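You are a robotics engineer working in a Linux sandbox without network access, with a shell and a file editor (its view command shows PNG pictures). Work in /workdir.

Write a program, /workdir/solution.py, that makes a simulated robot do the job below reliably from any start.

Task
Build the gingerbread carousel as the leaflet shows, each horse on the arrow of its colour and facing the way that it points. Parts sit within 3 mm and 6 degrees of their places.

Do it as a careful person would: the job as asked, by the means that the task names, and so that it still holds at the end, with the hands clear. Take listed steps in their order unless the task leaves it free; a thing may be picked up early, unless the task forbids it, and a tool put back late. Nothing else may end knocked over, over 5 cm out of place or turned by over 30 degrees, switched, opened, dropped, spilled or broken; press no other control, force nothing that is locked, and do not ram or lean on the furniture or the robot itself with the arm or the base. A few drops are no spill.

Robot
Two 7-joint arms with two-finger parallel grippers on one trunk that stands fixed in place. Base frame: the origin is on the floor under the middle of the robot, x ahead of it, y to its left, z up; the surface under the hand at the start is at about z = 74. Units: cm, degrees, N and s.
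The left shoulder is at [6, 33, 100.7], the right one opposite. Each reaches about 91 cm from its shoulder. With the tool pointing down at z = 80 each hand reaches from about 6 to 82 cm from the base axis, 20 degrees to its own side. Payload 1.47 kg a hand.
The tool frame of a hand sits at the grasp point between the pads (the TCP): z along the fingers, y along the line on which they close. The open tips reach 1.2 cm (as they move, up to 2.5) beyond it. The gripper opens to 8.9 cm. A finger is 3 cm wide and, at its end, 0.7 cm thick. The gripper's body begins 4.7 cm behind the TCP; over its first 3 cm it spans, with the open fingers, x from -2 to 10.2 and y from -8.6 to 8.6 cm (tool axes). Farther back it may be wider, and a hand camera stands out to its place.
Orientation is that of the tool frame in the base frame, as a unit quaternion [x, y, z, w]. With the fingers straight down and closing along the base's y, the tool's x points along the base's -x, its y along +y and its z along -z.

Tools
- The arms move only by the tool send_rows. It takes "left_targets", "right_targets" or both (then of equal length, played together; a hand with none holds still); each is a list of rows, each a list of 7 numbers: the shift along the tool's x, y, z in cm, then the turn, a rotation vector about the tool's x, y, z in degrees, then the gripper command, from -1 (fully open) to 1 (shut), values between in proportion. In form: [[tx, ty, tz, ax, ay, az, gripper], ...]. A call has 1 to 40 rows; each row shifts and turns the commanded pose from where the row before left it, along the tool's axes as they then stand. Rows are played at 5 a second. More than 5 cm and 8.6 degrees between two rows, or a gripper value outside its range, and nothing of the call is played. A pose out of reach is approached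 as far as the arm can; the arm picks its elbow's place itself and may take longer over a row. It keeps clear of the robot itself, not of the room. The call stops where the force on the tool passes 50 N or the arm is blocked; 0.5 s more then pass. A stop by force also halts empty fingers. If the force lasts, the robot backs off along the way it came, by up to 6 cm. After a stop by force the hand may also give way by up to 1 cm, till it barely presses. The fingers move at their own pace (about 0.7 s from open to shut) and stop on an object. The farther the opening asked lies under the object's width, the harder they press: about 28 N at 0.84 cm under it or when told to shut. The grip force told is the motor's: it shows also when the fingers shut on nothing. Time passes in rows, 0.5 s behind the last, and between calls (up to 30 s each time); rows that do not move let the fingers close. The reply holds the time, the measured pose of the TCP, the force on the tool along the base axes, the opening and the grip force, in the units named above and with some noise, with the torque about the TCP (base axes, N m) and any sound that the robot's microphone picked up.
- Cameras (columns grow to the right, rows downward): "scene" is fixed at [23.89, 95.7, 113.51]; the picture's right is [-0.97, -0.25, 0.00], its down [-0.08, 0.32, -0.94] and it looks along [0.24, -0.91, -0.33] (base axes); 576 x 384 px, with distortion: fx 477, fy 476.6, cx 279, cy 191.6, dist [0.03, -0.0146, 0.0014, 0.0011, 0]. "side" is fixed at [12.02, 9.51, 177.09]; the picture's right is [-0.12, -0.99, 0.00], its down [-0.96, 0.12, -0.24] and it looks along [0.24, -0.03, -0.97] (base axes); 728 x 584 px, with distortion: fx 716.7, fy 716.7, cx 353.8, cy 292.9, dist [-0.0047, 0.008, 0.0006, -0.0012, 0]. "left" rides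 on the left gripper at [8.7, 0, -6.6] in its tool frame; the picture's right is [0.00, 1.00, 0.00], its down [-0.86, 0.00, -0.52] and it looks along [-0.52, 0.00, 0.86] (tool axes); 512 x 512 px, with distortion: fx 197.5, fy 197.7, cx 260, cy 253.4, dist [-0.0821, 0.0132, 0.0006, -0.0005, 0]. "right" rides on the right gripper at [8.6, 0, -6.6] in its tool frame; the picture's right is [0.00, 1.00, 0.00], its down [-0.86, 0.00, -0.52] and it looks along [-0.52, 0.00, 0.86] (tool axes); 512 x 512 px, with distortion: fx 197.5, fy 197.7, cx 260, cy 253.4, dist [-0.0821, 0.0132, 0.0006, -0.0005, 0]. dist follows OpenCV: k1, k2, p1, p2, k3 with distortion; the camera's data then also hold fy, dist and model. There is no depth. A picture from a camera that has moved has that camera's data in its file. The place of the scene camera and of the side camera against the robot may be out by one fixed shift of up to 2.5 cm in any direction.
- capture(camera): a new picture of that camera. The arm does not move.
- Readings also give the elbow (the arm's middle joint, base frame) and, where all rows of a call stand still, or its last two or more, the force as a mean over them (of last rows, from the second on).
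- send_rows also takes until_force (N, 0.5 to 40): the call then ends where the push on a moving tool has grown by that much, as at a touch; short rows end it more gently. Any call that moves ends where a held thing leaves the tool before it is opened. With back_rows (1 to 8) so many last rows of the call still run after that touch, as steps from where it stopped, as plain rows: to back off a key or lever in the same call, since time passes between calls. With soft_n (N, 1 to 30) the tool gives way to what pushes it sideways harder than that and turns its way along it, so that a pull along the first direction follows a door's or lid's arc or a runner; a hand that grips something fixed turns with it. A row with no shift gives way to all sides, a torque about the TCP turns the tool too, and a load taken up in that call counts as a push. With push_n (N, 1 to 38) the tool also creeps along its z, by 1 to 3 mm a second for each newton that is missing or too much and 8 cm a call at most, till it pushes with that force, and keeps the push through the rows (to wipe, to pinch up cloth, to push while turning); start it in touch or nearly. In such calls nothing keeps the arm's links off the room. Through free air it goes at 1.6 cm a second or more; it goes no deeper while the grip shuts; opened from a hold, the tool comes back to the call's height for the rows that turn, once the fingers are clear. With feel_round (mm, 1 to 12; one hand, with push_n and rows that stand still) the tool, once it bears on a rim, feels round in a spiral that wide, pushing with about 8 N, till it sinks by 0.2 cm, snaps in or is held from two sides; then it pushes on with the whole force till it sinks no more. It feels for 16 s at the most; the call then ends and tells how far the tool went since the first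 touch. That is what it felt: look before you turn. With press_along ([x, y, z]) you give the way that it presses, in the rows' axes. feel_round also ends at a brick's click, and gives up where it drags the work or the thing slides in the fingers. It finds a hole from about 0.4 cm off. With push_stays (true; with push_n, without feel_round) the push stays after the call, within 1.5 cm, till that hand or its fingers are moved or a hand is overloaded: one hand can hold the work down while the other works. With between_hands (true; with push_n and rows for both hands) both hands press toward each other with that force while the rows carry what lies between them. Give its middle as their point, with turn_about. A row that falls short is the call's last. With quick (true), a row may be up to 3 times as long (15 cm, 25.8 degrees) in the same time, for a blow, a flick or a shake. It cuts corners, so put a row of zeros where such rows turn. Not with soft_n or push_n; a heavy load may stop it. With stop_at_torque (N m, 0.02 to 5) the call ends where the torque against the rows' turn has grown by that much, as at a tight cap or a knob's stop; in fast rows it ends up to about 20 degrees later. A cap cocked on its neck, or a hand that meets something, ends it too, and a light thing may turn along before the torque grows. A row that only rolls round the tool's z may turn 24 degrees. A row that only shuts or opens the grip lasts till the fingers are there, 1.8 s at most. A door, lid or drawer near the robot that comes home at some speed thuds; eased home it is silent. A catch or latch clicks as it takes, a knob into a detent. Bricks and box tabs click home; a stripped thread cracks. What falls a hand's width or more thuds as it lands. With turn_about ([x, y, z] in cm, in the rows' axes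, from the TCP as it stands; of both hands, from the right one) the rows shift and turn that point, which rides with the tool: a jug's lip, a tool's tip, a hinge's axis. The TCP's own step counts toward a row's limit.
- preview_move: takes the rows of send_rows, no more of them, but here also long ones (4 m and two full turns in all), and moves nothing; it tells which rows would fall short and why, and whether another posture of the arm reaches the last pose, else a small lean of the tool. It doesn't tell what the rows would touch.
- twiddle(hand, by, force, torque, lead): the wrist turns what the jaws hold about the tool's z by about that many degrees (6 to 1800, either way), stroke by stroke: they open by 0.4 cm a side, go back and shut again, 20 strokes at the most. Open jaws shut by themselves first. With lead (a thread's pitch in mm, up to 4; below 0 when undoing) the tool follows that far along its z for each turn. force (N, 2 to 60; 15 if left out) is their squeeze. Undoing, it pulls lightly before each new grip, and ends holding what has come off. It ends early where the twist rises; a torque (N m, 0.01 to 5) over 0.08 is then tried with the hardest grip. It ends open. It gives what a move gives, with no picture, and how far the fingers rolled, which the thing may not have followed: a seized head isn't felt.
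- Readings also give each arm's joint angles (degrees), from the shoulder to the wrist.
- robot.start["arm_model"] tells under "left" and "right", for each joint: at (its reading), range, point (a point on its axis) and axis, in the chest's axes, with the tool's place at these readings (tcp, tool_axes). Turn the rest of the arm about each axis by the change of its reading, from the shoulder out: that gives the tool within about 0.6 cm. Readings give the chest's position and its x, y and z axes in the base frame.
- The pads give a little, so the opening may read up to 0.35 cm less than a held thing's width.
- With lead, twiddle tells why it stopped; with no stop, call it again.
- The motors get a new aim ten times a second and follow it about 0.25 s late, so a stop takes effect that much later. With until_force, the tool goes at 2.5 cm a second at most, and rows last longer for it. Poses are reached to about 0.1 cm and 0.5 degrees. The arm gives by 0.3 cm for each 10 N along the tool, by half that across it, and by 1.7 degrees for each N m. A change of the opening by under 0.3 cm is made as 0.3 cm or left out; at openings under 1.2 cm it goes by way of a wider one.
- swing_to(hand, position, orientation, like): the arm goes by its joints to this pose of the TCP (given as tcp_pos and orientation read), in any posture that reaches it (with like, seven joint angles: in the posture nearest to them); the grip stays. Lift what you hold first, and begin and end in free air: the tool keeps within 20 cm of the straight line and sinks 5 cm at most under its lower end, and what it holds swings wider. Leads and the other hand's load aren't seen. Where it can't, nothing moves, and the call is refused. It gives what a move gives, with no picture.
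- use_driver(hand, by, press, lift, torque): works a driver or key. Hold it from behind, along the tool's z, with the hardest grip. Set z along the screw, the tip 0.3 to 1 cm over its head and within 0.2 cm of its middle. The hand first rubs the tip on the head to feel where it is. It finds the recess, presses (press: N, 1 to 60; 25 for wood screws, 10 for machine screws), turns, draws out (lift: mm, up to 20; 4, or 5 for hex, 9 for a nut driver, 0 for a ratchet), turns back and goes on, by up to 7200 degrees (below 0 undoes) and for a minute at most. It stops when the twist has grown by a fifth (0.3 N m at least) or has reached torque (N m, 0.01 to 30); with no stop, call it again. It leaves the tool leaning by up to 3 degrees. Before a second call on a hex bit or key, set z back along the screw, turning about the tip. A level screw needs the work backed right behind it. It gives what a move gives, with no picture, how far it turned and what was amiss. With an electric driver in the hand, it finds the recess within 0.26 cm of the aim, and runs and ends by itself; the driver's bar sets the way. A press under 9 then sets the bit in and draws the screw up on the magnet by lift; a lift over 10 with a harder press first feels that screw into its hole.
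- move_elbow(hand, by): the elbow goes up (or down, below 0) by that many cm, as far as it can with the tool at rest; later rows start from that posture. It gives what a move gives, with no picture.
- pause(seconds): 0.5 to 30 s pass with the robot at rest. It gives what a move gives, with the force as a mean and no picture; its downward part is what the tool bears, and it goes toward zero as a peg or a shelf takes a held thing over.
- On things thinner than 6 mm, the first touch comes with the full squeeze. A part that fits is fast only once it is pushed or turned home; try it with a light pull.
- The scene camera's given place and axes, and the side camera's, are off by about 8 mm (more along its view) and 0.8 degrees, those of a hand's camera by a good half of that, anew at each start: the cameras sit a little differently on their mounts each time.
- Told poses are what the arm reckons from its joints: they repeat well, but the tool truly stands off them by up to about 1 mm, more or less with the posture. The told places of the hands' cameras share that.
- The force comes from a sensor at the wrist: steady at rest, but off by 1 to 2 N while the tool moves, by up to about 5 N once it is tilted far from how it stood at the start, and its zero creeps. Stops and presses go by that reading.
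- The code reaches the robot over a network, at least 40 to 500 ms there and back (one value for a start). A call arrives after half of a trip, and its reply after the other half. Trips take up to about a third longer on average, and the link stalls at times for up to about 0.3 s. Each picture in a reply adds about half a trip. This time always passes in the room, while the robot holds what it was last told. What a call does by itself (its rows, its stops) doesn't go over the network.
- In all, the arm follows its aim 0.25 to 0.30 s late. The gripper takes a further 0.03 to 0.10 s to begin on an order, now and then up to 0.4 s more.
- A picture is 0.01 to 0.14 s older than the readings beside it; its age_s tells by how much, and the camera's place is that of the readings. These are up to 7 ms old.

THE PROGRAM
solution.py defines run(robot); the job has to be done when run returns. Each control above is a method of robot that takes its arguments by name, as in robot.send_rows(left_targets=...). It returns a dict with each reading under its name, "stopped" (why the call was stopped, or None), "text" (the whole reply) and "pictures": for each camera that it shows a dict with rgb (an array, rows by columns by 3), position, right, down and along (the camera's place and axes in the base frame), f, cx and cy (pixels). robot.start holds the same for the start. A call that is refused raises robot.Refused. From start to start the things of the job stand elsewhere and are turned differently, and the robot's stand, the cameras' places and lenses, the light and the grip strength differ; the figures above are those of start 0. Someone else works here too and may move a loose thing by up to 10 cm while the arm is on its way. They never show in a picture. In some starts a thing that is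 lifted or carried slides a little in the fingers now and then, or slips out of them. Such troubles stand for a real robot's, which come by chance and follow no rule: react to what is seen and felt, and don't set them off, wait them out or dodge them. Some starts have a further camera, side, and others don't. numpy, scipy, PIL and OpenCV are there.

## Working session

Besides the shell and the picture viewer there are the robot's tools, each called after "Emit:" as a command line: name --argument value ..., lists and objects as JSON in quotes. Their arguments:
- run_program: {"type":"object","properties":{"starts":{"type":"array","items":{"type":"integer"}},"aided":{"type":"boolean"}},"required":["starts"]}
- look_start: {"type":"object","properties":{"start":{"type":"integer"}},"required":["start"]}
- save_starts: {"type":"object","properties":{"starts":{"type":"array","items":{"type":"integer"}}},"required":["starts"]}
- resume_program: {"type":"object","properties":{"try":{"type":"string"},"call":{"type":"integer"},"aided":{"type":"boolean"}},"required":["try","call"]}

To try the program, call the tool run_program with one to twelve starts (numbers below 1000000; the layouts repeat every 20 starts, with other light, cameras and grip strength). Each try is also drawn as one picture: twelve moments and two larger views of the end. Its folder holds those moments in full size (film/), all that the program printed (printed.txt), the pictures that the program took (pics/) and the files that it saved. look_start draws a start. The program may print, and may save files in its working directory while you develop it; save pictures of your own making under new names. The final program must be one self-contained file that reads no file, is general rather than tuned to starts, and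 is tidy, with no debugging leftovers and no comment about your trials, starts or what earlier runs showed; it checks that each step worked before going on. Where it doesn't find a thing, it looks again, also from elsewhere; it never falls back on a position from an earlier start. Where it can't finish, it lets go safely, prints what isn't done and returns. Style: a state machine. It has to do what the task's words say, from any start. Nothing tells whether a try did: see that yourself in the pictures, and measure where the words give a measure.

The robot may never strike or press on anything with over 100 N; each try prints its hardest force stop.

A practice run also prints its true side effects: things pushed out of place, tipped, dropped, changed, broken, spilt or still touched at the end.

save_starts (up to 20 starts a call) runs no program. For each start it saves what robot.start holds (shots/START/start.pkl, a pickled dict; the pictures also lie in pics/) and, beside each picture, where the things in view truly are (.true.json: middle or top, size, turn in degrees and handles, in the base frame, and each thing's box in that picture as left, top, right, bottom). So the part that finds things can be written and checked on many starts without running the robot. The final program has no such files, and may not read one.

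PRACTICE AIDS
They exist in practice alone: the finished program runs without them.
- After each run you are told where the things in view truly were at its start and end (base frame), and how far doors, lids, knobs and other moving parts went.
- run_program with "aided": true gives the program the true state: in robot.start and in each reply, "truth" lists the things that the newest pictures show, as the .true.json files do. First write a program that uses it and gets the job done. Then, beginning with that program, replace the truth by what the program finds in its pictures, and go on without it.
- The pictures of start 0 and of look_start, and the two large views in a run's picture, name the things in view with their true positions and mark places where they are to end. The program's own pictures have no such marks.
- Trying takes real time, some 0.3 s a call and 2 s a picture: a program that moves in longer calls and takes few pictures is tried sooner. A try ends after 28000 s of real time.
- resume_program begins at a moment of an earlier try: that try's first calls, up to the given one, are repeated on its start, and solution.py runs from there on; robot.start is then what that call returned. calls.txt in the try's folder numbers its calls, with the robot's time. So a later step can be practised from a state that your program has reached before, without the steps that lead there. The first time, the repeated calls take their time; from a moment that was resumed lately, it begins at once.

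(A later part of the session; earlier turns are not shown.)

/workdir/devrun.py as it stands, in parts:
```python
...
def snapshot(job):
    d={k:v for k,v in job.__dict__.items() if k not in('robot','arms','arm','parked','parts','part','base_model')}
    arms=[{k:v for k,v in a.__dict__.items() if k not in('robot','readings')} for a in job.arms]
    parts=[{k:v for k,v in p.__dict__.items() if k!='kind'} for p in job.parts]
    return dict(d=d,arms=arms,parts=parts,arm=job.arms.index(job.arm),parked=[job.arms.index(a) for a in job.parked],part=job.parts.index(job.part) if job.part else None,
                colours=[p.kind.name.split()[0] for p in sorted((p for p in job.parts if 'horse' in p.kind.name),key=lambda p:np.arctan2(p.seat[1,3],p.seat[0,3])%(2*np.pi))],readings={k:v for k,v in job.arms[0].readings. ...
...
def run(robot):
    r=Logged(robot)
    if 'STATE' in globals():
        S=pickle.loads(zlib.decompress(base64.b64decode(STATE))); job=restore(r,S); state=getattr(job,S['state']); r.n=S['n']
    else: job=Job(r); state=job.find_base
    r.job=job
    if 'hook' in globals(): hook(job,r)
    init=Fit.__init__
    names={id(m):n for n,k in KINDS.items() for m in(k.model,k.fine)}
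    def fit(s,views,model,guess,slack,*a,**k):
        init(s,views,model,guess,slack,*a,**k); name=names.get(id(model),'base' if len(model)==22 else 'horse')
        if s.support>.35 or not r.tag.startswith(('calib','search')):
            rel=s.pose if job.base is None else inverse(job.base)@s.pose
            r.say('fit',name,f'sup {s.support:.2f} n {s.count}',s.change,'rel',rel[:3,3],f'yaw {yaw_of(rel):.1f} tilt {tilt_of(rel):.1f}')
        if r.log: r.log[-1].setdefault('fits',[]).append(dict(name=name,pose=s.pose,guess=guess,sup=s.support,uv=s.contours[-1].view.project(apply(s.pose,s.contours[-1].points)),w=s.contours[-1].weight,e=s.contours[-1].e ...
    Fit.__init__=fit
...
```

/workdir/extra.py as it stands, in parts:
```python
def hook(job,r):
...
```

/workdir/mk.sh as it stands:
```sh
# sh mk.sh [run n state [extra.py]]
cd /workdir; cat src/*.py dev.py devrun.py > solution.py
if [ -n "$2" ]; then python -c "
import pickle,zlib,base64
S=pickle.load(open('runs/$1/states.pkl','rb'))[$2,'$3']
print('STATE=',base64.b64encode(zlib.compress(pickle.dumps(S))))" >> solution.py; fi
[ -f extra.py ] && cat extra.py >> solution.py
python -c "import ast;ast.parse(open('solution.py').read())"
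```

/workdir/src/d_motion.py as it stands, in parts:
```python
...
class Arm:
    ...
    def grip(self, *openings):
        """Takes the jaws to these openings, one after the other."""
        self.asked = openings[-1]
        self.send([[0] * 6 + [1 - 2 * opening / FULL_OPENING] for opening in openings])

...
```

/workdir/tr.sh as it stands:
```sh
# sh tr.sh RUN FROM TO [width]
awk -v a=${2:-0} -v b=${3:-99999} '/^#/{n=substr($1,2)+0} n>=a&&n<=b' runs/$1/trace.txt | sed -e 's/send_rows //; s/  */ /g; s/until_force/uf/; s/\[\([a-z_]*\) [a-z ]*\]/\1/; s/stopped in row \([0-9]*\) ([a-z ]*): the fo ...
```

Emit:
resume_program --try "022_start1" --call 87

```text
start 1: the program crashed; ended at 206 s after 11 calls; force stops 0; side effects: horse yellow is still touched; picture: runs/026_start1/film.png
truly, at the start (base frame, cm): gingerbread base middle [48.6, 1.4, 76.9], turned -90.0 degrees; pink gingerbread horse middle [51.8, -31.8, 79.0], turned -180.0 degrees; blue gingerbread horse middle [51.7, -16.2, 79.0], turned 0.0 degrees; green gingerbread horse middle [51.8, -37.0, 79.0], turned 0.0 degrees; yellow gingerbread horse middle [51.7, -21.4, 79.0], turned -180.0 degrees; purple gingerbread horse middle [51.7, -26.6, 79.0], turned 0.0 degrees; wafer column middle [33.9, 17.8, 80.8], turned -90.0 degrees; candy stick middle [37.2, -20.3, 82.6], turned -90.0 degrees; gumdrop middle [31.8, 11.7, 76.5], turned -90.0 degrees; candy stick middle [37.2, -24.9, 82.6], turned -90.0 degrees; gumdrop middle [31.8, 6.5, 76.5], turned -90.0 degrees; candy stick middle [37.3, -29.5, 82.6], turned -90.0 degrees; gumdrop middle [31.9, 1.3, 76.5], turned -90.0 degrees; candy stick middle [37.3, -34.1, 82.6], turned -90.0 degrees; gumdrop middle [31.9, -3.9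, 76.5], turned -90.0 degrees; candy stick middle [37.3, -38.7, 82.6], turned -90.0 degrees
truly, at the end (base frame, cm): gingerbread base middle [48.6, 1.4, 76.9], turned -90.0 degrees; pink gingerbread horse middle [51.8, -31.8, 79.0], turned -180.0 degrees; blue gingerbread horse middle [51.7, -16.2, 79.0], turned 0.0 degrees; green gingerbread horse middle [51.8, -37.0, 79.0], turned 0.0 degrees; yellow gingerbread horse middle [51.7, -21.4, 79.0], turned -180.0 degrees; purple gingerbread horse middle [51.7, -26.6, 79.0], turned 0.0 degrees; wafer column middle [48.5, 1.4, 82.2], turned -104.0 degrees; candy stick middle [37.2, -20.3, 82.6], turned -90.0 degrees; gumdrop middle [31.8, 11.7, 76.5], turned -90.0 degrees; candy stick middle [37.2, -24.9, 82.6], turned -90.0 degrees; gumdrop middle [31.8, 6.5, 76.5], turned -90.0 degrees; candy stick middle [37.3, -29.5, 82.6], turned -90.0 degrees; gumdrop middle [31.9, 1.3, 76.5], turned -90.0 degrees; candy stick middle [37.3, -34.1, 82.6], turned -90.0 degrees; gumdrop middle [31.9, -3.9, 76.5], turned -90.0 degrees; candy stick middle [37.3, -38.7, 82.6], turned -90.0 degrees
real 23 s
Traceback (most recent call last):
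  File "solution.py", line 1247, in run
    try: nxt=state()
             ~~~~~^^
  File "solution.py", line 1281, in carry
    if job.cmd.startswith('drop') or job.cmd=='unstar':
       ^^^^^^^
AttributeError: 'Job' object has no attribute 'cmd'
```

```bash
cd /workdir; python - <<'E'
s=open('devrun.py').read()
s=s.replace("""    if 'hook' in globals(): hook(job,r)
""","""    if 'hook' in globals(): hook(job,r); state=getattr(job,state.__name__)
""")
open('devrun.py','w').write(s)
E
sh mk.sh 022_start1 87 choose; echo ok
```

```text
ok
```

Emit:
resume_program --try "022_start1" --call 87

```text
start 1: the program crashed; ended at 188 s after 0 calls; force stops 0; side effects: none; picture: runs/027_start1/film.png
truly, at the start (base frame, cm): gingerbread base middle [48.6, 1.4, 76.9], turned -90.0 degrees; pink gingerbread horse middle [51.8, -31.8, 79.0], turned -180.0 degrees; blue gingerbread horse middle [51.7, -16.2, 79.0], turned 0.0 degrees; green gingerbread horse middle [51.8, -37.0, 79.0], turned 0.0 degrees; yellow gingerbread horse middle [51.7, -21.4, 79.0], turned -180.0 degrees; purple gingerbread horse middle [51.7, -26.6, 79.0], turned 0.0 degrees; wafer column middle [33.9, 17.8, 80.8], turned -90.0 degrees; candy stick middle [37.2, -20.3, 82.6], turned -90.0 degrees; gumdrop middle [31.8, 11.7, 76.5], turned -90.0 degrees; candy stick middle [37.2, -24.9, 82.6], turned -90.0 degrees; gumdrop middle [31.8, 6.5, 76.5], turned -90.0 degrees; candy stick middle [37.3, -29.5, 82.6], turned -90.0 degrees; gumdrop middle [31.9, 1.3, 76.5], turned -90.0 degrees; candy stick middle [37.3, -34.1, 82.6], turned -90.0 degrees; gumdrop middle [31.9, -3.9, 76.5], turned -90.0 degrees; candy stick middle [37.3, -38.7, 82.6], turned -90.0 degrees
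truly, at the end (base frame, cm): gingerbread base middle [48.6, 1.4, 76.9], turned -90.0 degrees; pink gingerbread horse middle [51.8, -31.8, 79.0], turned -180.0 degrees; blue gingerbread horse middle [51.7, -16.2, 79.0], turned 0.0 degrees; green gingerbread horse middle [51.8, -37.0, 79.0], turned 0.0 degrees; yellow gingerbread horse middle [51.7, -21.4, 79.0], turned -180.0 degrees; purple gingerbread horse middle [51.7, -26.6, 79.0], turned 0.0 degrees; wafer column middle [48.5, 1.4, 82.2], turned -104.0 degrees; candy stick middle [37.2, -20.3, 82.6], turned -90.0 degrees; gumdrop middle [31.8, 11.7, 76.5], turned -90.0 degrees; candy stick middle [37.2, -24.9, 82.6], turned -90.0 degrees; gumdrop middle [31.8, 6.5, 76.5], turned -90.0 degrees; candy stick middle [37.3, -29.5, 82.6], turned -90.0 degrees; gumdrop middle [31.9, 1.3, 76.5], turned -90.0 degrees; candy stick middle [37.3, -34.1, 82.6], turned -90.0 degrees; gumdrop middle [31.9, -3.9, 76.5], turned -90.0 degrees; candy stick middle [37.3, -38.7, 82.6], turned -90.0 degrees
real 0 s
Traceback (most recent call last):
  File "solution.py", line 1246, in run
    if job.arm is not None: S=snapshot(job); S.update(state=name,n=r.n); S=pickle.loads(pickle.dumps(S)); states[r.n,name]=S
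                                                                                        ~~~~~~~~~~~~^^^
_pickle.PicklingError: Can't pickle <class '<run_path>.Part'>: import of module '<run_path>' failed
```

```bash
cd /workdir; sed -i "s/if k not in('robot','arms','arm','parked','parts','part','base_model')/if k not in('robot','arms','arm','parked','parts','part','base_model','cur')/" devrun.py; sh mk.sh 022_start1 87 choose; echo ok
```

```text
ok
```

Emit:
resume_program --try "022_start1" --call 87

```text
start 1: the program ran to its end; ended at 540 s after 206 calls; force stops 0; side effects: none; picture: runs/028_start1/film.png
truly, at the start (base frame, cm): gingerbread base middle [48.6, 1.4, 76.9], turned -90.0 degrees; pink gingerbread horse middle [51.8, -31.8, 79.0], turned -180.0 degrees; blue gingerbread horse middle [51.7, -16.2, 79.0], turned 0.0 degrees; green gingerbread horse middle [51.8, -37.0, 79.0], turned 0.0 degrees; yellow gingerbread horse middle [51.7, -21.4, 79.0], turned -180.0 degrees; purple gingerbread horse middle [51.7, -26.6, 79.0], turned 0.0 degrees; wafer column middle [33.9, 17.8, 80.8], turned -90.0 degrees; candy stick middle [37.2, -20.3, 82.6], turned -90.0 degrees; gumdrop middle [31.8, 11.7, 76.5], turned -90.0 degrees; candy stick middle [37.2, -24.9, 82.6], turned -90.0 degrees; gumdrop middle [31.8, 6.5, 76.5], turned -90.0 degrees; candy stick middle [37.3, -29.5, 82.6], turned -90.0 degrees; gumdrop middle [31.9, 1.3, 76.5], turned -90.0 degrees; candy stick middle [37.3, -34.1, 82.6], turned -90.0 degrees; gumdrop middle [31.9, -3.9, 76.5], turned -90.0 degrees; candy stick middle [37.3, -38.7, 82.6], turned -90.0 degrees
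truly, at the end (base frame, cm): gingerbread base middle [48.6, 1.4, 76.9], turned -90.0 degrees; pink gingerbread horse middle [51.8, -31.8, 79.0], turned -180.0 degrees; blue gingerbread horse middle [45.7, -22.7, 78.4], turned 0.0 degrees; green gingerbread horse middle [45.6, -28.6, 78.4], turned 0.0 degrees; yellow gingerbread horse middle [51.7, -21.4, 79.0], turned -180.0 degrees; purple gingerbread horse middle [51.7, -26.6, 79.0], turned 0.0 degrees; wafer column middle [48.9, 1.5, 82.3], turned -101.0 degrees; candy stick middle [44.6, -18.6, 81.2], turned -89.0 degrees; gumdrop middle [31.8, 11.7, 76.5], turned -90.0 degrees; candy stick middle [37.2, -24.9, 82.6], turned -90.0 degrees; gumdrop middle [31.8, 6.5, 76.5], turned -90.0 degrees; candy stick middle [37.3, -29.5, 82.6], turned -90.0 degrees; gumdrop middle [34.7, 17.4, 76.5], turned -90.0 degrees; candy stick middle [37.3, -34.1, 82.6], turned -90.0 degrees; gumdrop middle [31.9, -3.9, 76.5], turned -90.0 degrees; candy stick middle [37.3, -38.7, 82.6], turned -90.0 degrees
real 623 s
```

```bash
cd /workdir; grep -E "^==|SCRIPT|BROKE|MISHAP" runs/028_start1/trace.txt | cut -c1-140
```

```text
   SCRIPT drop stick
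== choose roof -> approach n 87 cpu 0.1 stick left 300 315
== approach stick -> take n 92 cpu 1.5 
== take stick -> carry n 95 cpu 0.0  grasp [-0.074  0.    10.008] tilt 0.3
== carry stick -> choose n 99 cpu 0.1 
   SCRIPT cone
== choose stick -> approach n 99 cpu 0.1 cone left 345 330
== approach cone -> take n 104 cpu 0.6 
== take cone -> carry n 111 cpu 0.0  grasp [-0.074  0.     2.556] tilt 0.3
== carry cone -> line_up n 113 cpu 0.0 
== line_up cone -> enter n 114 cpu 1.0  grasp [-0.108  0.065  2.551] tilt 0.1
== enter cone -> sink n 118 cpu 0.4 miss [ 0.035 -0.005 -0.693] grasp [-0.123  0.03   2.569] tilt 0.4
== sink cone -> release n 119 cpu 0.0 miss [ 0.035  0.015 -1.563]
== release cone -> check n 121 cpu 0.0 
== check cone -> choose n 122 cpu 0.6 
   SCRIPT star
== choose cone -> approach n 124 cpu 0.0 star right 1 90
== approach star -> take n 128 cpu 0.6 
== take star -> carry n 131 cpu 0.0  grasp [-0.021  0.     5.501] tilt 0.2
== carry star -> line_up n 133 cpu 0.0 
== line_up star -> enter n 134 cpu 0.6  grasp [-0.03  -0.005  5.509] tilt 0.1
== enter star -> sink n 139 cpu 0.3 miss [-0.014  0.012 -0.644] grasp [-0.031 -0.005  5.508] tilt 0.1
== sink star -> release n 140 cpu 0.0 miss [ 0.006  0.042 -1.544]
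== release star -> check n 142 cpu 0.0 
== check star -> choose n 143 cpu 0.6 
   SCRIPT redo star
== choose star -> approach n 143 cpu 0.0 star right 91 91
== approach star -> take n 148 cpu 0.7 
== take star -> carry n 153 cpu 0.0  grasp [0.027 0.    5.464] tilt 0.3
== carry star -> line_up n 155 cpu 0.0 
== line_up star -> enter n 156 cpu 0.7  grasp [0.089 0.041 5.508] tilt 0.5
== enter star -> sink n 160 cpu 0.3 miss [ 0.028 -0.025 -0.612] grasp [0.095 0.055 5.513] tilt 0.4
== sink star -> release n 161 cpu 0.0 miss [-0.002  0.005 -1.492]
== release star -> check n 163 cpu 0.0 
== check star -> choose n 164 cpu 0.6 
   SCRIPT redo star
== choose star -> approach n 164 cpu 0.0 star right 91 91
== approach star -> take n 169 cpu 0.6 
== take star -> carry n 172 cpu 0.0  grasp [-0.009  0.     5.504] tilt 0.2
== carry star -> line_up n 174 cpu 0.0 
== line_up star -> enter n 175 cpu 0.6  grasp [-0.007 -0.001  5.516] tilt 0.2
== enter star -> sink n 180 cpu 0.4 miss [-0.032  0.075 -0.621] grasp [0.031 0.01  5.535] tilt 0.2
== sink star -> release n 181 cpu 0.0 miss [-0.042  0.105 -1.581]
== release star -> check n 183 cpu 0.0 
== check star -> choose n 184 cpu 0.8 
   SCRIPT unstar
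== choose star -> approach n 184 cpu 0.0 star right 91 91
== approach star -> take n 189 cpu 1.0 
== take star -> carry n 193 cpu 0.0  grasp [-0.016  0.     5.527] tilt 0.0
== carry star -> choose n 198 cpu 0.0 
   SCRIPT redo cone
== choose star -> approach n 198 cpu 0.0 cone right 45 45
== approach cone -> take n 203 cpu 0.6 
== take cone -> carry n 211 cpu 0.0  grasp [-0.009  0.     2.525] tilt 0.3
== carry cone -> line_up n 213 cpu 0.0 
== line_up cone -> enter n 214 cpu 1.0  grasp [-0.006  0.01   2.535] tilt 0.2
== enter cone -> sink n 218 cpu 0.4 miss [ 0.022 -0.07  -0.686] grasp [-0.076  0.026  2.518] tilt 0.1
== sink cone -> release n 219 cpu 0.0 miss [ 0.002 -0.1   -1.586]
== release cone -> check n 221 cpu 0.0 
== check cone -> choose n 222 cpu 0.7 
   SCRIPT redo cone
== choose cone -> approach n 222 cpu 0.0 cone right 43 43
== approach cone -> take n 227 cpu 0.6 
== take cone -> carry n 234 cpu 0.0  grasp [0.036 0.    2.476] tilt 0.1
== carry cone -> line_up n 236 cpu 0.0 
== line_up cone -> enter n 237 cpu 1.0  grasp [-0.01   0.038  2.496] tilt 0.5
== enter cone -> sink n 241 cpu 0.4 miss [ 0.02   0.006 -0.615] grasp [-0.035  0.005  2.497] tilt 0.6
== sink cone -> release n 242 cpu 0.0 miss [ 0.01  -0.024 -1.505]
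== release cone -> check n 244 cpu 0.0 
== check cone -> choose n 245 cpu 0.6 
   SCRIPT drop green horse
== choose cone -> approach n 245 cpu 0.0 green horse right 1 55
== approach green horse -> take n 250 cpu 0.6 
== take green horse -> carry n 253 cpu 0.0  grasp [-0.048  0.     5.555] tilt 0.3
== carry green horse -> choose n 257 cpu 0.0 
   SCRIPT drop gumdrop
== choose green horse -> approach n 259 cpu 0.1 gumdrop left 180 330
== approach gumdrop -> choose n 263 cpu 0.3 
== choose gumdrop -> approach n 263 cpu 0.0 gumdrop left 180 330
== approach gumdrop -> choose n 266 cpu 1.6 
== choose gumdrop -> approach n 266 cpu 0.0 gumdrop left 270 330
== approach gumdrop -> take n 270 cpu 0.5 
== take gumdrop -> carry n 273 cpu 0.0  grasp [0.033 0.    2.673] tilt 0.1
== carry gumdrop -> choose n 277 cpu 0.0 
   SCRIPT dropbase blue horse
== choose gumdrop -> approach n 279 cpu 0.0 blue horse right 0 -17
== approach blue horse -> take n 283 cpu 0.7 
== take blue horse -> carry n 287 cpu 0.0  grasp [-0.002  0.     5.553] tilt 0.1
== carry blue horse -> choose n 291 cpu 0.0 
== choose blue horse -> finish n 291 cpu 0.0 blue horse right 0 -17
== finish blue horse -> None n 293 cpu 0.0 
```

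View /workdir/runs/028_start1/film.png

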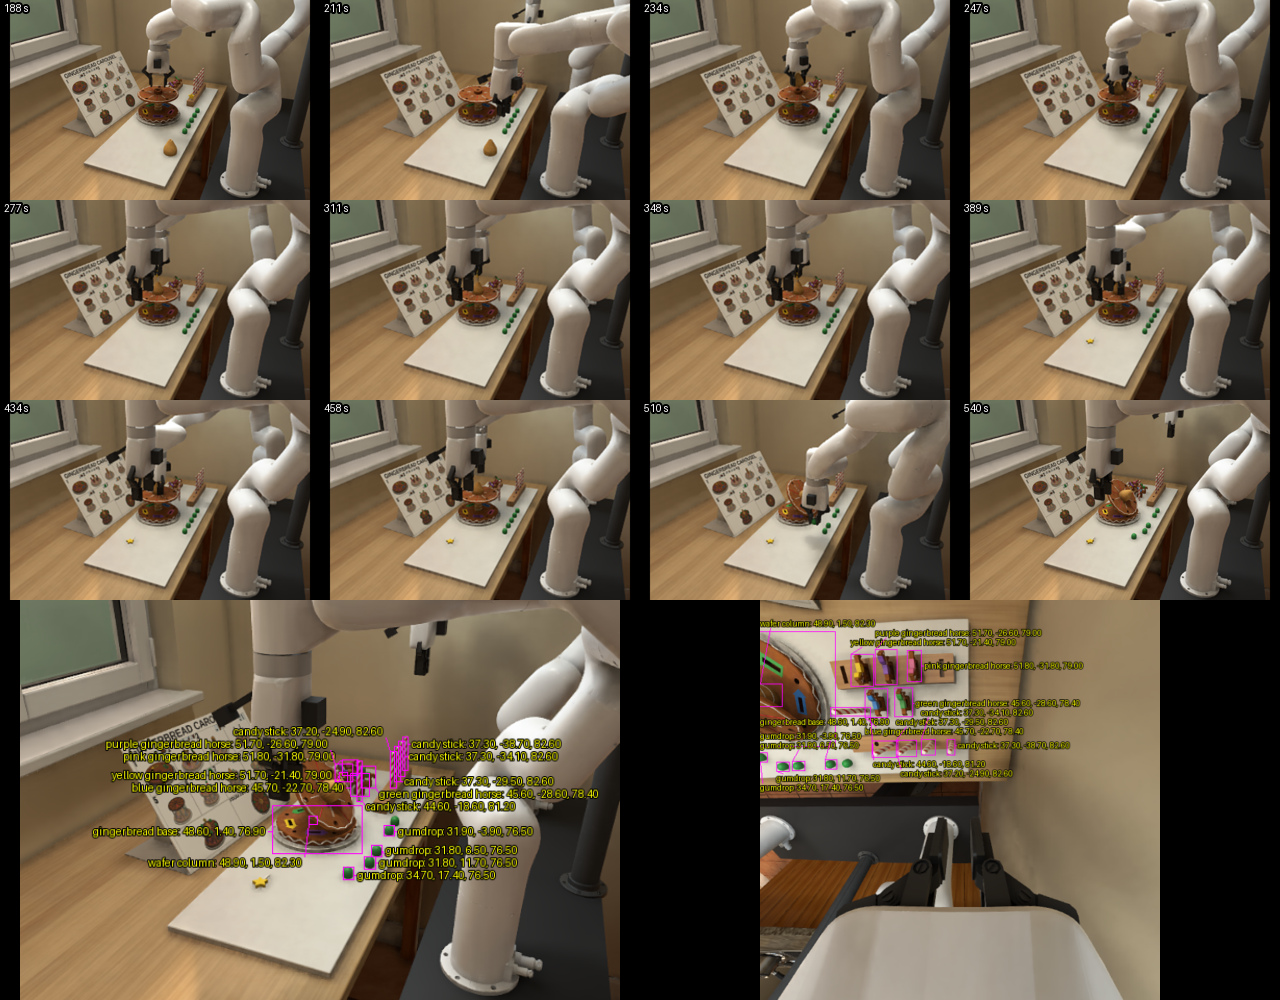

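```bash
cd /workdir; sh tr.sh 028_start1 243 275 170; ls runs/028_start1/film
```

```text
#243 t453.8 release right 1 [48.62, 1.32, 89.9] e(-0.01 -0.01 -0.01) F[0.1, 0.3, 0.2] o6.49 g0.1 
#244 t455.9 release right 7 [48.57, 1.32, 96.99] e(-0.06 -0.01 -0.03) F[0.0, 0.3, 0.1] o6.49 g0.0 
== release cone -> check n 244 cpu 0.0 
 fit roof sup 0.90 n 1301 [-0.034 0.026 -0.048 -0.073 -0.055 -0.016 0.026] rel [-0.071 0.049 7.952] yaw -0.1 tilt 0.1
 fit cone sup 0.80 n 139 [-0.036 -0.048 0.065 -1.053 0.554 0.32 -0.02 ] rel [-0.078 -0.031 8.867] yaw -17.6 tilt 1.2
== check cone -> choose n 245 cpu 0.6 
 SCRIPT drop green horse
== choose cone -> approach n 245 cpu 0.0 green horse right 1 55
#246 t458.1 approach right 3 [48.61, 1.31, 100.41] e(-0.02 -0.02 -0.04) F[-0.1, 0.0, -0.1] o6.49 g0.2 
#247 t460.4 approach swing_to right 0 [44.86, -37.2, 100.4] e(-3.77 -38.53 -0.05) F[0.0, 0.5, -0.3] o6.49 g0.1 
 fit horse sup 0.86 n 51 [-0.124 -0.032 -0. 0. 0. -0.678 0.005] rel [ 2.688 -38.401 -2.402] yaw -0.6 tilt 0.0
#249 t463.8 approach right 11 [51.78, -37.08, 85.71] e(0.03 -0.01 0.02) F[0.0, 0.4, 0.1] o2.01 g0.1 
 fit horse sup 0.66 n 73 [-0.002 -0.016 -0. 0. 0. 0.144 -0.021] rel [ 2.686 -38.417 -2.402] yaw -0.5 tilt 0.0
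 fit horse sup 0.77 n 121 [-0.001 -0.012 -0.008 0. 0. 0.011 -0.013] rel [ 2.687 -38.413 -2.41 ] yaw -0.6 tilt 0.0
== approach green horse -> take n 250 cpu 0.6 
#251 t467.2 take right 10 {'uf': 4} [51.79, -37.08, 81.63] e(0.04 0.00 -0.05) F[0.0, 0.3, 0.1] o2.01 g0.0 
#252 t468.4 take right 1 [51.8, -37.08, 81.64] e(0.05 0.00 -0.04) F[0.1, 0.5, 0.4] o0.88 g0.9 
#253 t469.9 take right 2 [51.79, -37.08, 81.64] e(0.04 0.00 -0.04) F[0.2, 0.5, 0.0] o0.88 g3.2 
== take green horse -> carry n 253 cpu 0.0 grasp [-0.048 0. 5.555] tilt 0.3
#254 t473.4 carry right 14 [45.63, -28.66, 88.02] e(-0.04 0.04 -0.07) F[-0.4, 0.2, -0.1] o0.88 g3.2 
#255 t474.6 carry right 1 [45.61, -28.69, 88.05] e(-0.06 0.01 -0.04) F[-0.1, 0.2, 0.1] o1.97 g0.0 
#256 t476.1 carry right 4 [45.7, -28.65, 91.07] e(0.03 0.05 -0.02) F[-0.1, -0.1, -0.4] o1.97 g0.1 
== carry green horse -> choose n 257 cpu 0.0 
 SCRIPT drop gumdrop
#258 t478.2 choose right 5 [45.61, -28.67, 100.43] e(-0.06 0.03 -0.02) F[0.1, 0.1, -0.1] o1.97 g0.0 
#259 t480.4 choose swing_to right 0 [35.1, -40.67, 108.49] e(-10.57 -11.97 8.04) F[0.2, 0.2, 0.1] o1.97 g0.1 
== choose green horse -> approach n 259 cpu 0.1 gumdrop left 180 330
#260 t483.6 approach swing_to left 0 [38.7, 0.93, 100.36] e(3.73 -43.99 -8.03) F[0.5, -0.4, 0.0] o6.43 g0.1 
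 fit gumdrop sup 1.00 n 31 [ 0.004 0.059 -0. 0. 0. -0.053 -0.044] rel [-16.839 0.079 -2.993] yaw -0.6 tilt 0.0
#262 t488.1 approach left 13 [31.75, 1.2, 81.19] e(-0.02 0.01 0.01) F[0.4, 0.4, 0.0] o3.43 g0.2 
 fit gumdrop sup 0.06 n 70 [ 0.043 0.023 0.001 0. 0. -0.032 -0.004] rel [-16.795 0.102 -2.992] yaw -0.6 tilt 0.0
== approach gumdrop -> choose n 263 cpu 0.3 
== choose gumdrop -> approach n 263 cpu 0.0 gumdrop left 180 330
#264 t490.9 approach left 8 [31.75, 1.17, 100.43] e(-0.02 -0.02 0.09) F[0.2, 0.1, 0.1] o3.43 g0.0 
#265 t492.1 approach swing_to left 0 [38.82, 1.21, 100.33] e(7.05 0.02 -0.01) F[0.6, 0.6, 0.3] o3.43 g0.1 
 fit gumdrop sup 0.07 n 30 [0.147 0.011 0. 0. 0. 0.005 0.003] rel [-16.692 0.089 -2.993] yaw -0.6 tilt 0.0
 fit gumdrop sup 0.04 n 30 [ 0.153 0.001 0. 0. 0. -0.011 0.004] rel [-17.292 -0.515 -2.993] yaw -0.6 tilt 0.0
 fit horse sup 0.64 n 62 [ 0.066 -0.167 0. 0. 0. -2.209 -0.055] rel [ -3.681 -29.496 -2.4 ] yaw -2.8 tilt 0.0
 fit horse sup 0.30 n 40 [0.244 0.277 0.002 0. 0. 2.573 0.009] rel [ -2.104 -30.389 -2.398] yaw -58.0 tilt 0.0
 fit star sup 0.41 n 34 [ 0.085 -0.01 0. 0. 0. -2.146 0.015] rel [-2.108 21.714 -1.6 ] yaw 12.3 tilt 0.0
 fit gumdrop sup 1.00 n 31 [-0.126 0.027 -0.001 0. 0. 0.048 -0.05 ] rel [-14.078 -1.192 -3.001] yaw -0.5 tilt 0.0
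 fit gumdrop sup 0.27 n 21 [ 0.089 0.197 -0.001 0. 0. 0.002 -0.009] rel [ -1.105 -34.059 -3.001] yaw -0.6 tilt 0.0
 fit gumdrop sup 0.21 n 21 [-0.229 -0.185 0. 0. 0. 0.015 -0.001] rel [ -0.93 -34.743 -3. ] yaw -0.6 tilt 0.0
 fit stick sup 0.66 n 58 [ 0.229 -0.356 0.002 0. 0. -0.028 -0.007] rel [ -5.304 -18.568 -1.598] yaw -0.6 tilt 0.0
 fit stick sup 0.17 n 29 [ 0.067 0.144 0. 0. 0. -0.013 0. ] rel [-22.727 4.514 -1.6 ] yaw -0.6 tilt 0.0
 fit stick sup 0.56 n 57 [-0.03 -0.001 0. 0. 0. 0.094 0.03 ] rel [ -3.981 -20.326 -1.6 ] yaw -0.5 tilt 0.0
 fit stick sup 0.47 n 58 [ 0.124 -0.109 0.001 0. 0. -0.191 -0.037] rel [ -6.099 -17.512 -1.599] yaw -0.8 tilt 0.0
 fit stick sup 0.10 n 36 [ 0.06 -0.081 0. 0. 0. 0.004 -0. ] rel [-23.532 -4.902 -1.6 ] yaw -0.6 tilt 0.0
== approach gumdrop -> choose n 266 cpu 1.6 
== choose gumdrop -> approach n 266 cpu 0.0 gumdrop left 270 330
#267 t496.6 approach swing_to left 0 [34.55, 6.86, 100.35] e(-4.18 5.67 0.01) F[0.3, 0.3, -0.3] o3.43 g0.0 
 fit gumdrop sup 1.00 n 31 [ 0.004 0.074 -0. 0. 0. 0.07 -0.045] rel [-14.074 -1.118 -3.001] yaw -0.5 tilt 0.0
#269 t500.4 approach left 13 [34.58, 0.03, 81.14] e(0.03 0.01 -0.03) F[0.3, 0.2, 0.4] o3.43 g0.1 
 fit gumdrop sup 1.00 n 70 [-0.014 -0.013 -0.002 0. 0. -0.261 -0.051] rel [-14.088 -1.131 -3.003] yaw -0.7 tilt 0.0
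 fit gumdrop sup 1.00 n 101 [-0.01 0.001 -0.018 0. 0. -1.327 -0.05 ] rel [-14.084 -1.117 -3.019] yaw -1.8 tilt 0.0
== approach gumdrop -> take n 270 cpu 0.5 
#271 t503.3 take left 8 {'uf': 4} [34.53, 0.05, 78.04] e(-0.01 0.03 -0.08) F[0.2, 0.2, 0.2] o3.43 g0.1 
#272 t504.5 take left 1 [34.54, 0.04, 78.05] e(0.00 0.02 -0.07) F[0.4, -0.2, 0.3] o2.24 g0.6 
#273 t506.0 take left 2 [34.53, 0.05, 78.04] e(-0.01 0.03 -0.08) F[0.2, 0.1, -0.1] o2.24 g2.4 
== take gumdrop -> carry n 273 cpu 0.0 grasp [0.033 0. 2.673] tilt 0.1
#274 t509.8 carry left 15 [34.63, 17.32, 85.07] e(0.02 0.04 -0.07) F[0.1, 0.2, -0.5] o2.24 g2.5 
#275 t510.9 carry left 1 [34.63, 17.3, 85.07] e(0.02 0.02 -0.07) F[0.4, -0.1, -0.1] o3.54 g0.0 
00_188s.png
01_211s.png
02_234s.png
03_247s.png
04_277s.png
05_311s.png
06_348s.png
07_389s.png
08_434s.png
09_458s.png
10_510s.png
11_540s.png
```

```bash
cd /workdir
python - <<'E'
import re,numpy as np
for r in ('023_start22','024_start23','028_start1'):
    L=open(f'runs/{r}/trace.txt').read().split('\n')
    for i,l in enumerate(L):
        if l.startswith('== check'):
            print(r[:3],l[9:22].ljust(14),re.sub(' +',' ',L[i-1])[4:150], '| host',L[i-2].split()[3])
E
```

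```text
023 yellow horse    horse sup 0.71 n 110 [ 0.01 -0.03 -0.099 0.124 0.245 -0.455 0.01 ] rel [ 5.193 3.779 -1.67 ] yaw 125.6 tilt 0.3 | host 0.96
023 purple horse    horse sup 0.72 n 107 [ 0.033 -0.005 -0.102 0.046 0.538 -0.608 0.027] rel [-2.029 6.091 -1.686] yaw -162.6 tilt 0.6 | host 0.94
023 pink horse ->   horse sup 0.83 n 103 [ 0.023 0.052 -0.11 -0.142 0.348 0.705 0.005] rel [-6.349 -0.059 -1.701] yaw -89.3 tilt 0.5 | host 0.96
023 blue horse ->   horse sup 0.76 n 68 [ 0.018 0.027 -0.012 0.044 0.289 -0.851 0.016] rel [-1.96 -6.069 -1.612] yaw -18.8 tilt 0.4 | host 0.96
023 green horse -   horse sup 0.65 n 68 [ 0.028 -0.011 -0.055 -0.195 0.166 -0.558 0.029] rel [ 5.228 -3.736 -1.659] yaw 53.4 tilt 0.3 | host 0.95
023 column -> cho   column sup 0.79 n 311 [ 0.01 -0.014 -0.054 -0.096 -0.489 -0.033 0.013] rel [-0.004 -0.027 -1.656] yaw -14.9 tilt 0.4 | host 0.88
023 stick -> choo   stick sup 0.75 n 147 [ 0.047 -0.039 -0.04 -0.309 -0.022 0.51 -0.015] rel [ 2.381 7.489 -1.645] yaw 168.1 tilt 0.2 | host 0.89
023 stick -> choo   stick sup 0.80 n 150 [-0.044 0.014 0.003 0.101 0.164 0.361 -0.002] rel [-6.276 4.558 -1.61 ] yaw 151.1 tilt 0.2 | host 0.94
023 stick -> choo   stick sup 0.81 n 142 [ 0.048 -0. 0.039 -0.224 -0.45 -0.629 -0.003] rel [ 7.756 0.019 -1.503] yaw 172.1 tilt 0.4 | host 0.83
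023 stick -> choo   stick sup 0.79 n 153 [ 0.025 0.005 -0.073 0.039 -0.147 0.333 -0.014] rel [-6.304 -4.544 -1.661] yaw 123.6 tilt 0.2 | host 0.94
023 stick -> choo   stick sup 0.75 n 140 [-0.027 -0.051 -0.042 -0.036 0.275 0.231 -0.007] rel [ 2.46 -7.385 -1.648] yaw 141.3 tilt 0.2 | host 0.92
023 roof -> choos   roof sup 0.89 n 1507 [ 0.003 0.032 -0.043 -0.042 0.023 -0.152 0.002] rel [0.003 0.032 7.957] yaw -0.2 tilt 0.0 | host ->
023 gumdrop -> ch   gumdrop sup 0.87 n 57 [-0.006 -0.025 -0.088 -0.296 -0.162 0.072 -0.017] rel [7.83 0.035 8.726] yaw 161.3 tilt 0.3 | host 0.84
023 gumdrop -> ch   gumdrop sup 0.84 n 70 [ 0.014 0.002 -0.148 0.247 0.015 0.062 -0.032] rel [2.412 7.441 8.653] yaw 60.9 tilt 0.3 | host 0.89
023 gumdrop -> ch   gumdrop sup 0.80 n 73 [ 0.155 -0.048 -0.129 -0.076 -0.818 -0.051 -0.019] rel [-6.188 4.737 8.651] yaw 72.3 tilt 0.7 | host 0.84
023 gumdrop -> ch   gumdrop sup 0.79 n 74 [ 0.101 0.163 -0.026 0.683 -0.229 0.003 -0.033] rel [-6.201 -4.434 8.808] yaw 15.1 tilt 0.8 | host 0.72
023 gumdrop -> ch   gumdrop sup 0.77 n 65 [-0.025 0.048 -0.046 -0.397 0.351 -0.2 0. ] rel [ 2.434 -7.343 8.804] yaw -46.6 tilt 0.6 | host 0.88
024 yellow horse    horse sup 0.80 n 107 [ 0.006 -0.033 -0.038 0.064 0.194 -0.261 0.004] rel [ 5.201 3.777 -1.641] yaw 125.7 tilt 0.2 | host 0.97
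024 purple horse    horse sup 0.76 n 106 [ 0.031 0.027 -0.081 -0.051 0.445 -0.267 0.009] rel [-1.972 6.055 -1.663] yaw -162.3 tilt 0.5 | host 0.95
024 pink horse ->   horse sup 0.60 n 109 [ 0.024 -0.024 -0.035 0.187 0.593 0.161 0.01 ] rel [-6.405 -0.024 -1.61 ] yaw -89.8 tilt 0.8 | host 0.96
024 blue horse ->   horse sup 0.76 n 74 [ 0.045 -0.005 -0. 0.29 0.527 0.105 0.031] rel [-1.922 -6.093 -1.614] yaw -17.9 tilt 0.7 | host 0.97
024 green horse -   horse sup 0.77 n 70 [ 0.009 0.032 -0.015 0.047 -0.037 -0.757 0.017] rel [ 5.154 -3.732 -1.641] yaw 53.2 tilt 0.1 | host 0.95
024 column -> cho   column sup 0.88 n 303 [ 0.038 0.009 -0.074 0.015 -0.495 -0.19 0.01 ] rel [ 0.001 0.007 -1.703] yaw -27.8 tilt 0.5 | host 0.95
024 stick -> choo   stick sup 0.85 n 145 [-0.04 -0.006 0.052 -0.144 -0.246 -0.389 0.005] rel [ 2.464 7.453 -1.535] yaw 168.0 tilt 0.3 | host 0.94
024 stick -> choo   stick sup 0.74 n 143 [-0.015 -0.026 0.007 0.187 0.189 0.553 0. ] rel [-6.293 4.603 -1.575] yaw 167.9 tilt 0.2 | host 0.95
024 stick -> choo   stick sup 0.90 n 146 [-0.022 0.007 0.126 0.028 -0.42 0.224 0.004] rel [ 7.809 -0.003 -1.448] yaw 166.9 tilt 0.5 | host 0.90
024 stick -> choo   stick sup 0.83 n 144 [-0.018 -0.002 0.061 -0.023 -0.157 -0.239 0.001] rel [-6.302 -4.591 -1.518] yaw 150.9 tilt 0.3 | host 0.93
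024 stick -> choo   stick sup 0.81 n 147 [ 0.009 -0.022 -0.07 -0.059 0.057 -0.826 -0.007] rel [ 2.393 -7.38 -1.692] yaw 148.2 tilt 0.1 | host 0.92
024 roof -> choos   roof sup 0.89 n 1476 [ 0.077 0.022 -0.054 -0.031 0.184 -0.314 0.001] rel [0.077 0.022 7.946] yaw -0.3 tilt 0.2 | host ->
024 gumdrop -> ch   gumdrop sup 0.85 n 72 [ 0.047 -0.036 0.006 -0.66 -0.144 0.056 -0.034] rel [7.779 0.057 8.825] yaw 165.6 tilt 0.6 | host 0.91
024 gumdrop -> ch   gumdrop sup 0.76 n 47 [ 0.071 -0.057 -0.216 0.151 0.112 0.183 -0.005] rel [2.506 7.449 8.598] yaw 62.7 tilt 0.4 | host 0.90
024 gumdrop -> ch   gumdrop sup 0.87 n 71 [ 0.073 -0.029 -0.14 0.477 0.535 -0.226 -0.019] rel [-6.232 4.626 8.671] yaw 90.1 tilt 0.8 | host 0.94
024 gumdrop -> ch   gumdrop sup 0.74 n 72 [-0.016 0.043 0.024 -0.714 1.156 -0.025 -0.014] rel [-6.301 -4.548 8.836] yaw 13.4 tilt 1.6 | host 0.80
024 gumdrop -> ch   gumdrop sup 0.87 n 63 [-0.03 0.017 -0.061 0.807 0.487 0.011 -0.032] rel [ 2.437 -7.405 8.784] yaw -42.7 tilt 0.9 | host 0.89
024 cone -> choos   cone sup 0.83 n 139 [-0.003 0.008 -0.047 -0.215 0.602 0.669 0.008] rel [-0.019 0.064 8.759] yaw -58.8 tilt 0.6 | host 0.96
028 cone -> choos   cone sup 0.80 n 142 [ 0.003 -0.004 0.061 0.361 0.863 -0.129 -0.006] rel [-0.002 0.023 8.803] yaw -16.1 tilt 0.9 | host 0.84
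028 star -> choos   star sup 0.85 n 66 [-0.024 -0.034 0.032 0.593 -0.074 1.087 0.002] rel [ 0.05 -0.06 12.851] yaw 91.1 tilt 0.6 | host 0.86
028 star -> choos   star sup 0.87 n 62 [-0.028 -0.174 -0.047 2.063 -0.089 0.025 0.015] rel [ 0.144 -0.077 12.766] yaw 90.0 tilt 2.0 | host 0.87
028 star -> choos   star sup 0.88 n 65 [ 0.008 -0.013 -0.083 0.812 -0.052 -0.158 0.012] rel [ 0.015 -0.039 12.726] yaw 89.8 tilt 0.9 | host 0.87
028 cone -> choos   cone sup 0.73 n 140 [ 0.009 -0.017 0.093 -0.801 0.31 0.236 -0.017] rel [ 0.006 -0.031 8.907] yaw -18.1 tilt 0.9 | host 0.90
028 cone -> choos   cone sup 0.80 n 139 [-0.036 -0.048 0.065 -1.053 0.554 0.32 -0.02 ] rel [-0.078 -0.031 8.867] yaw -17.6 tilt 1.2 | host 0.90
```

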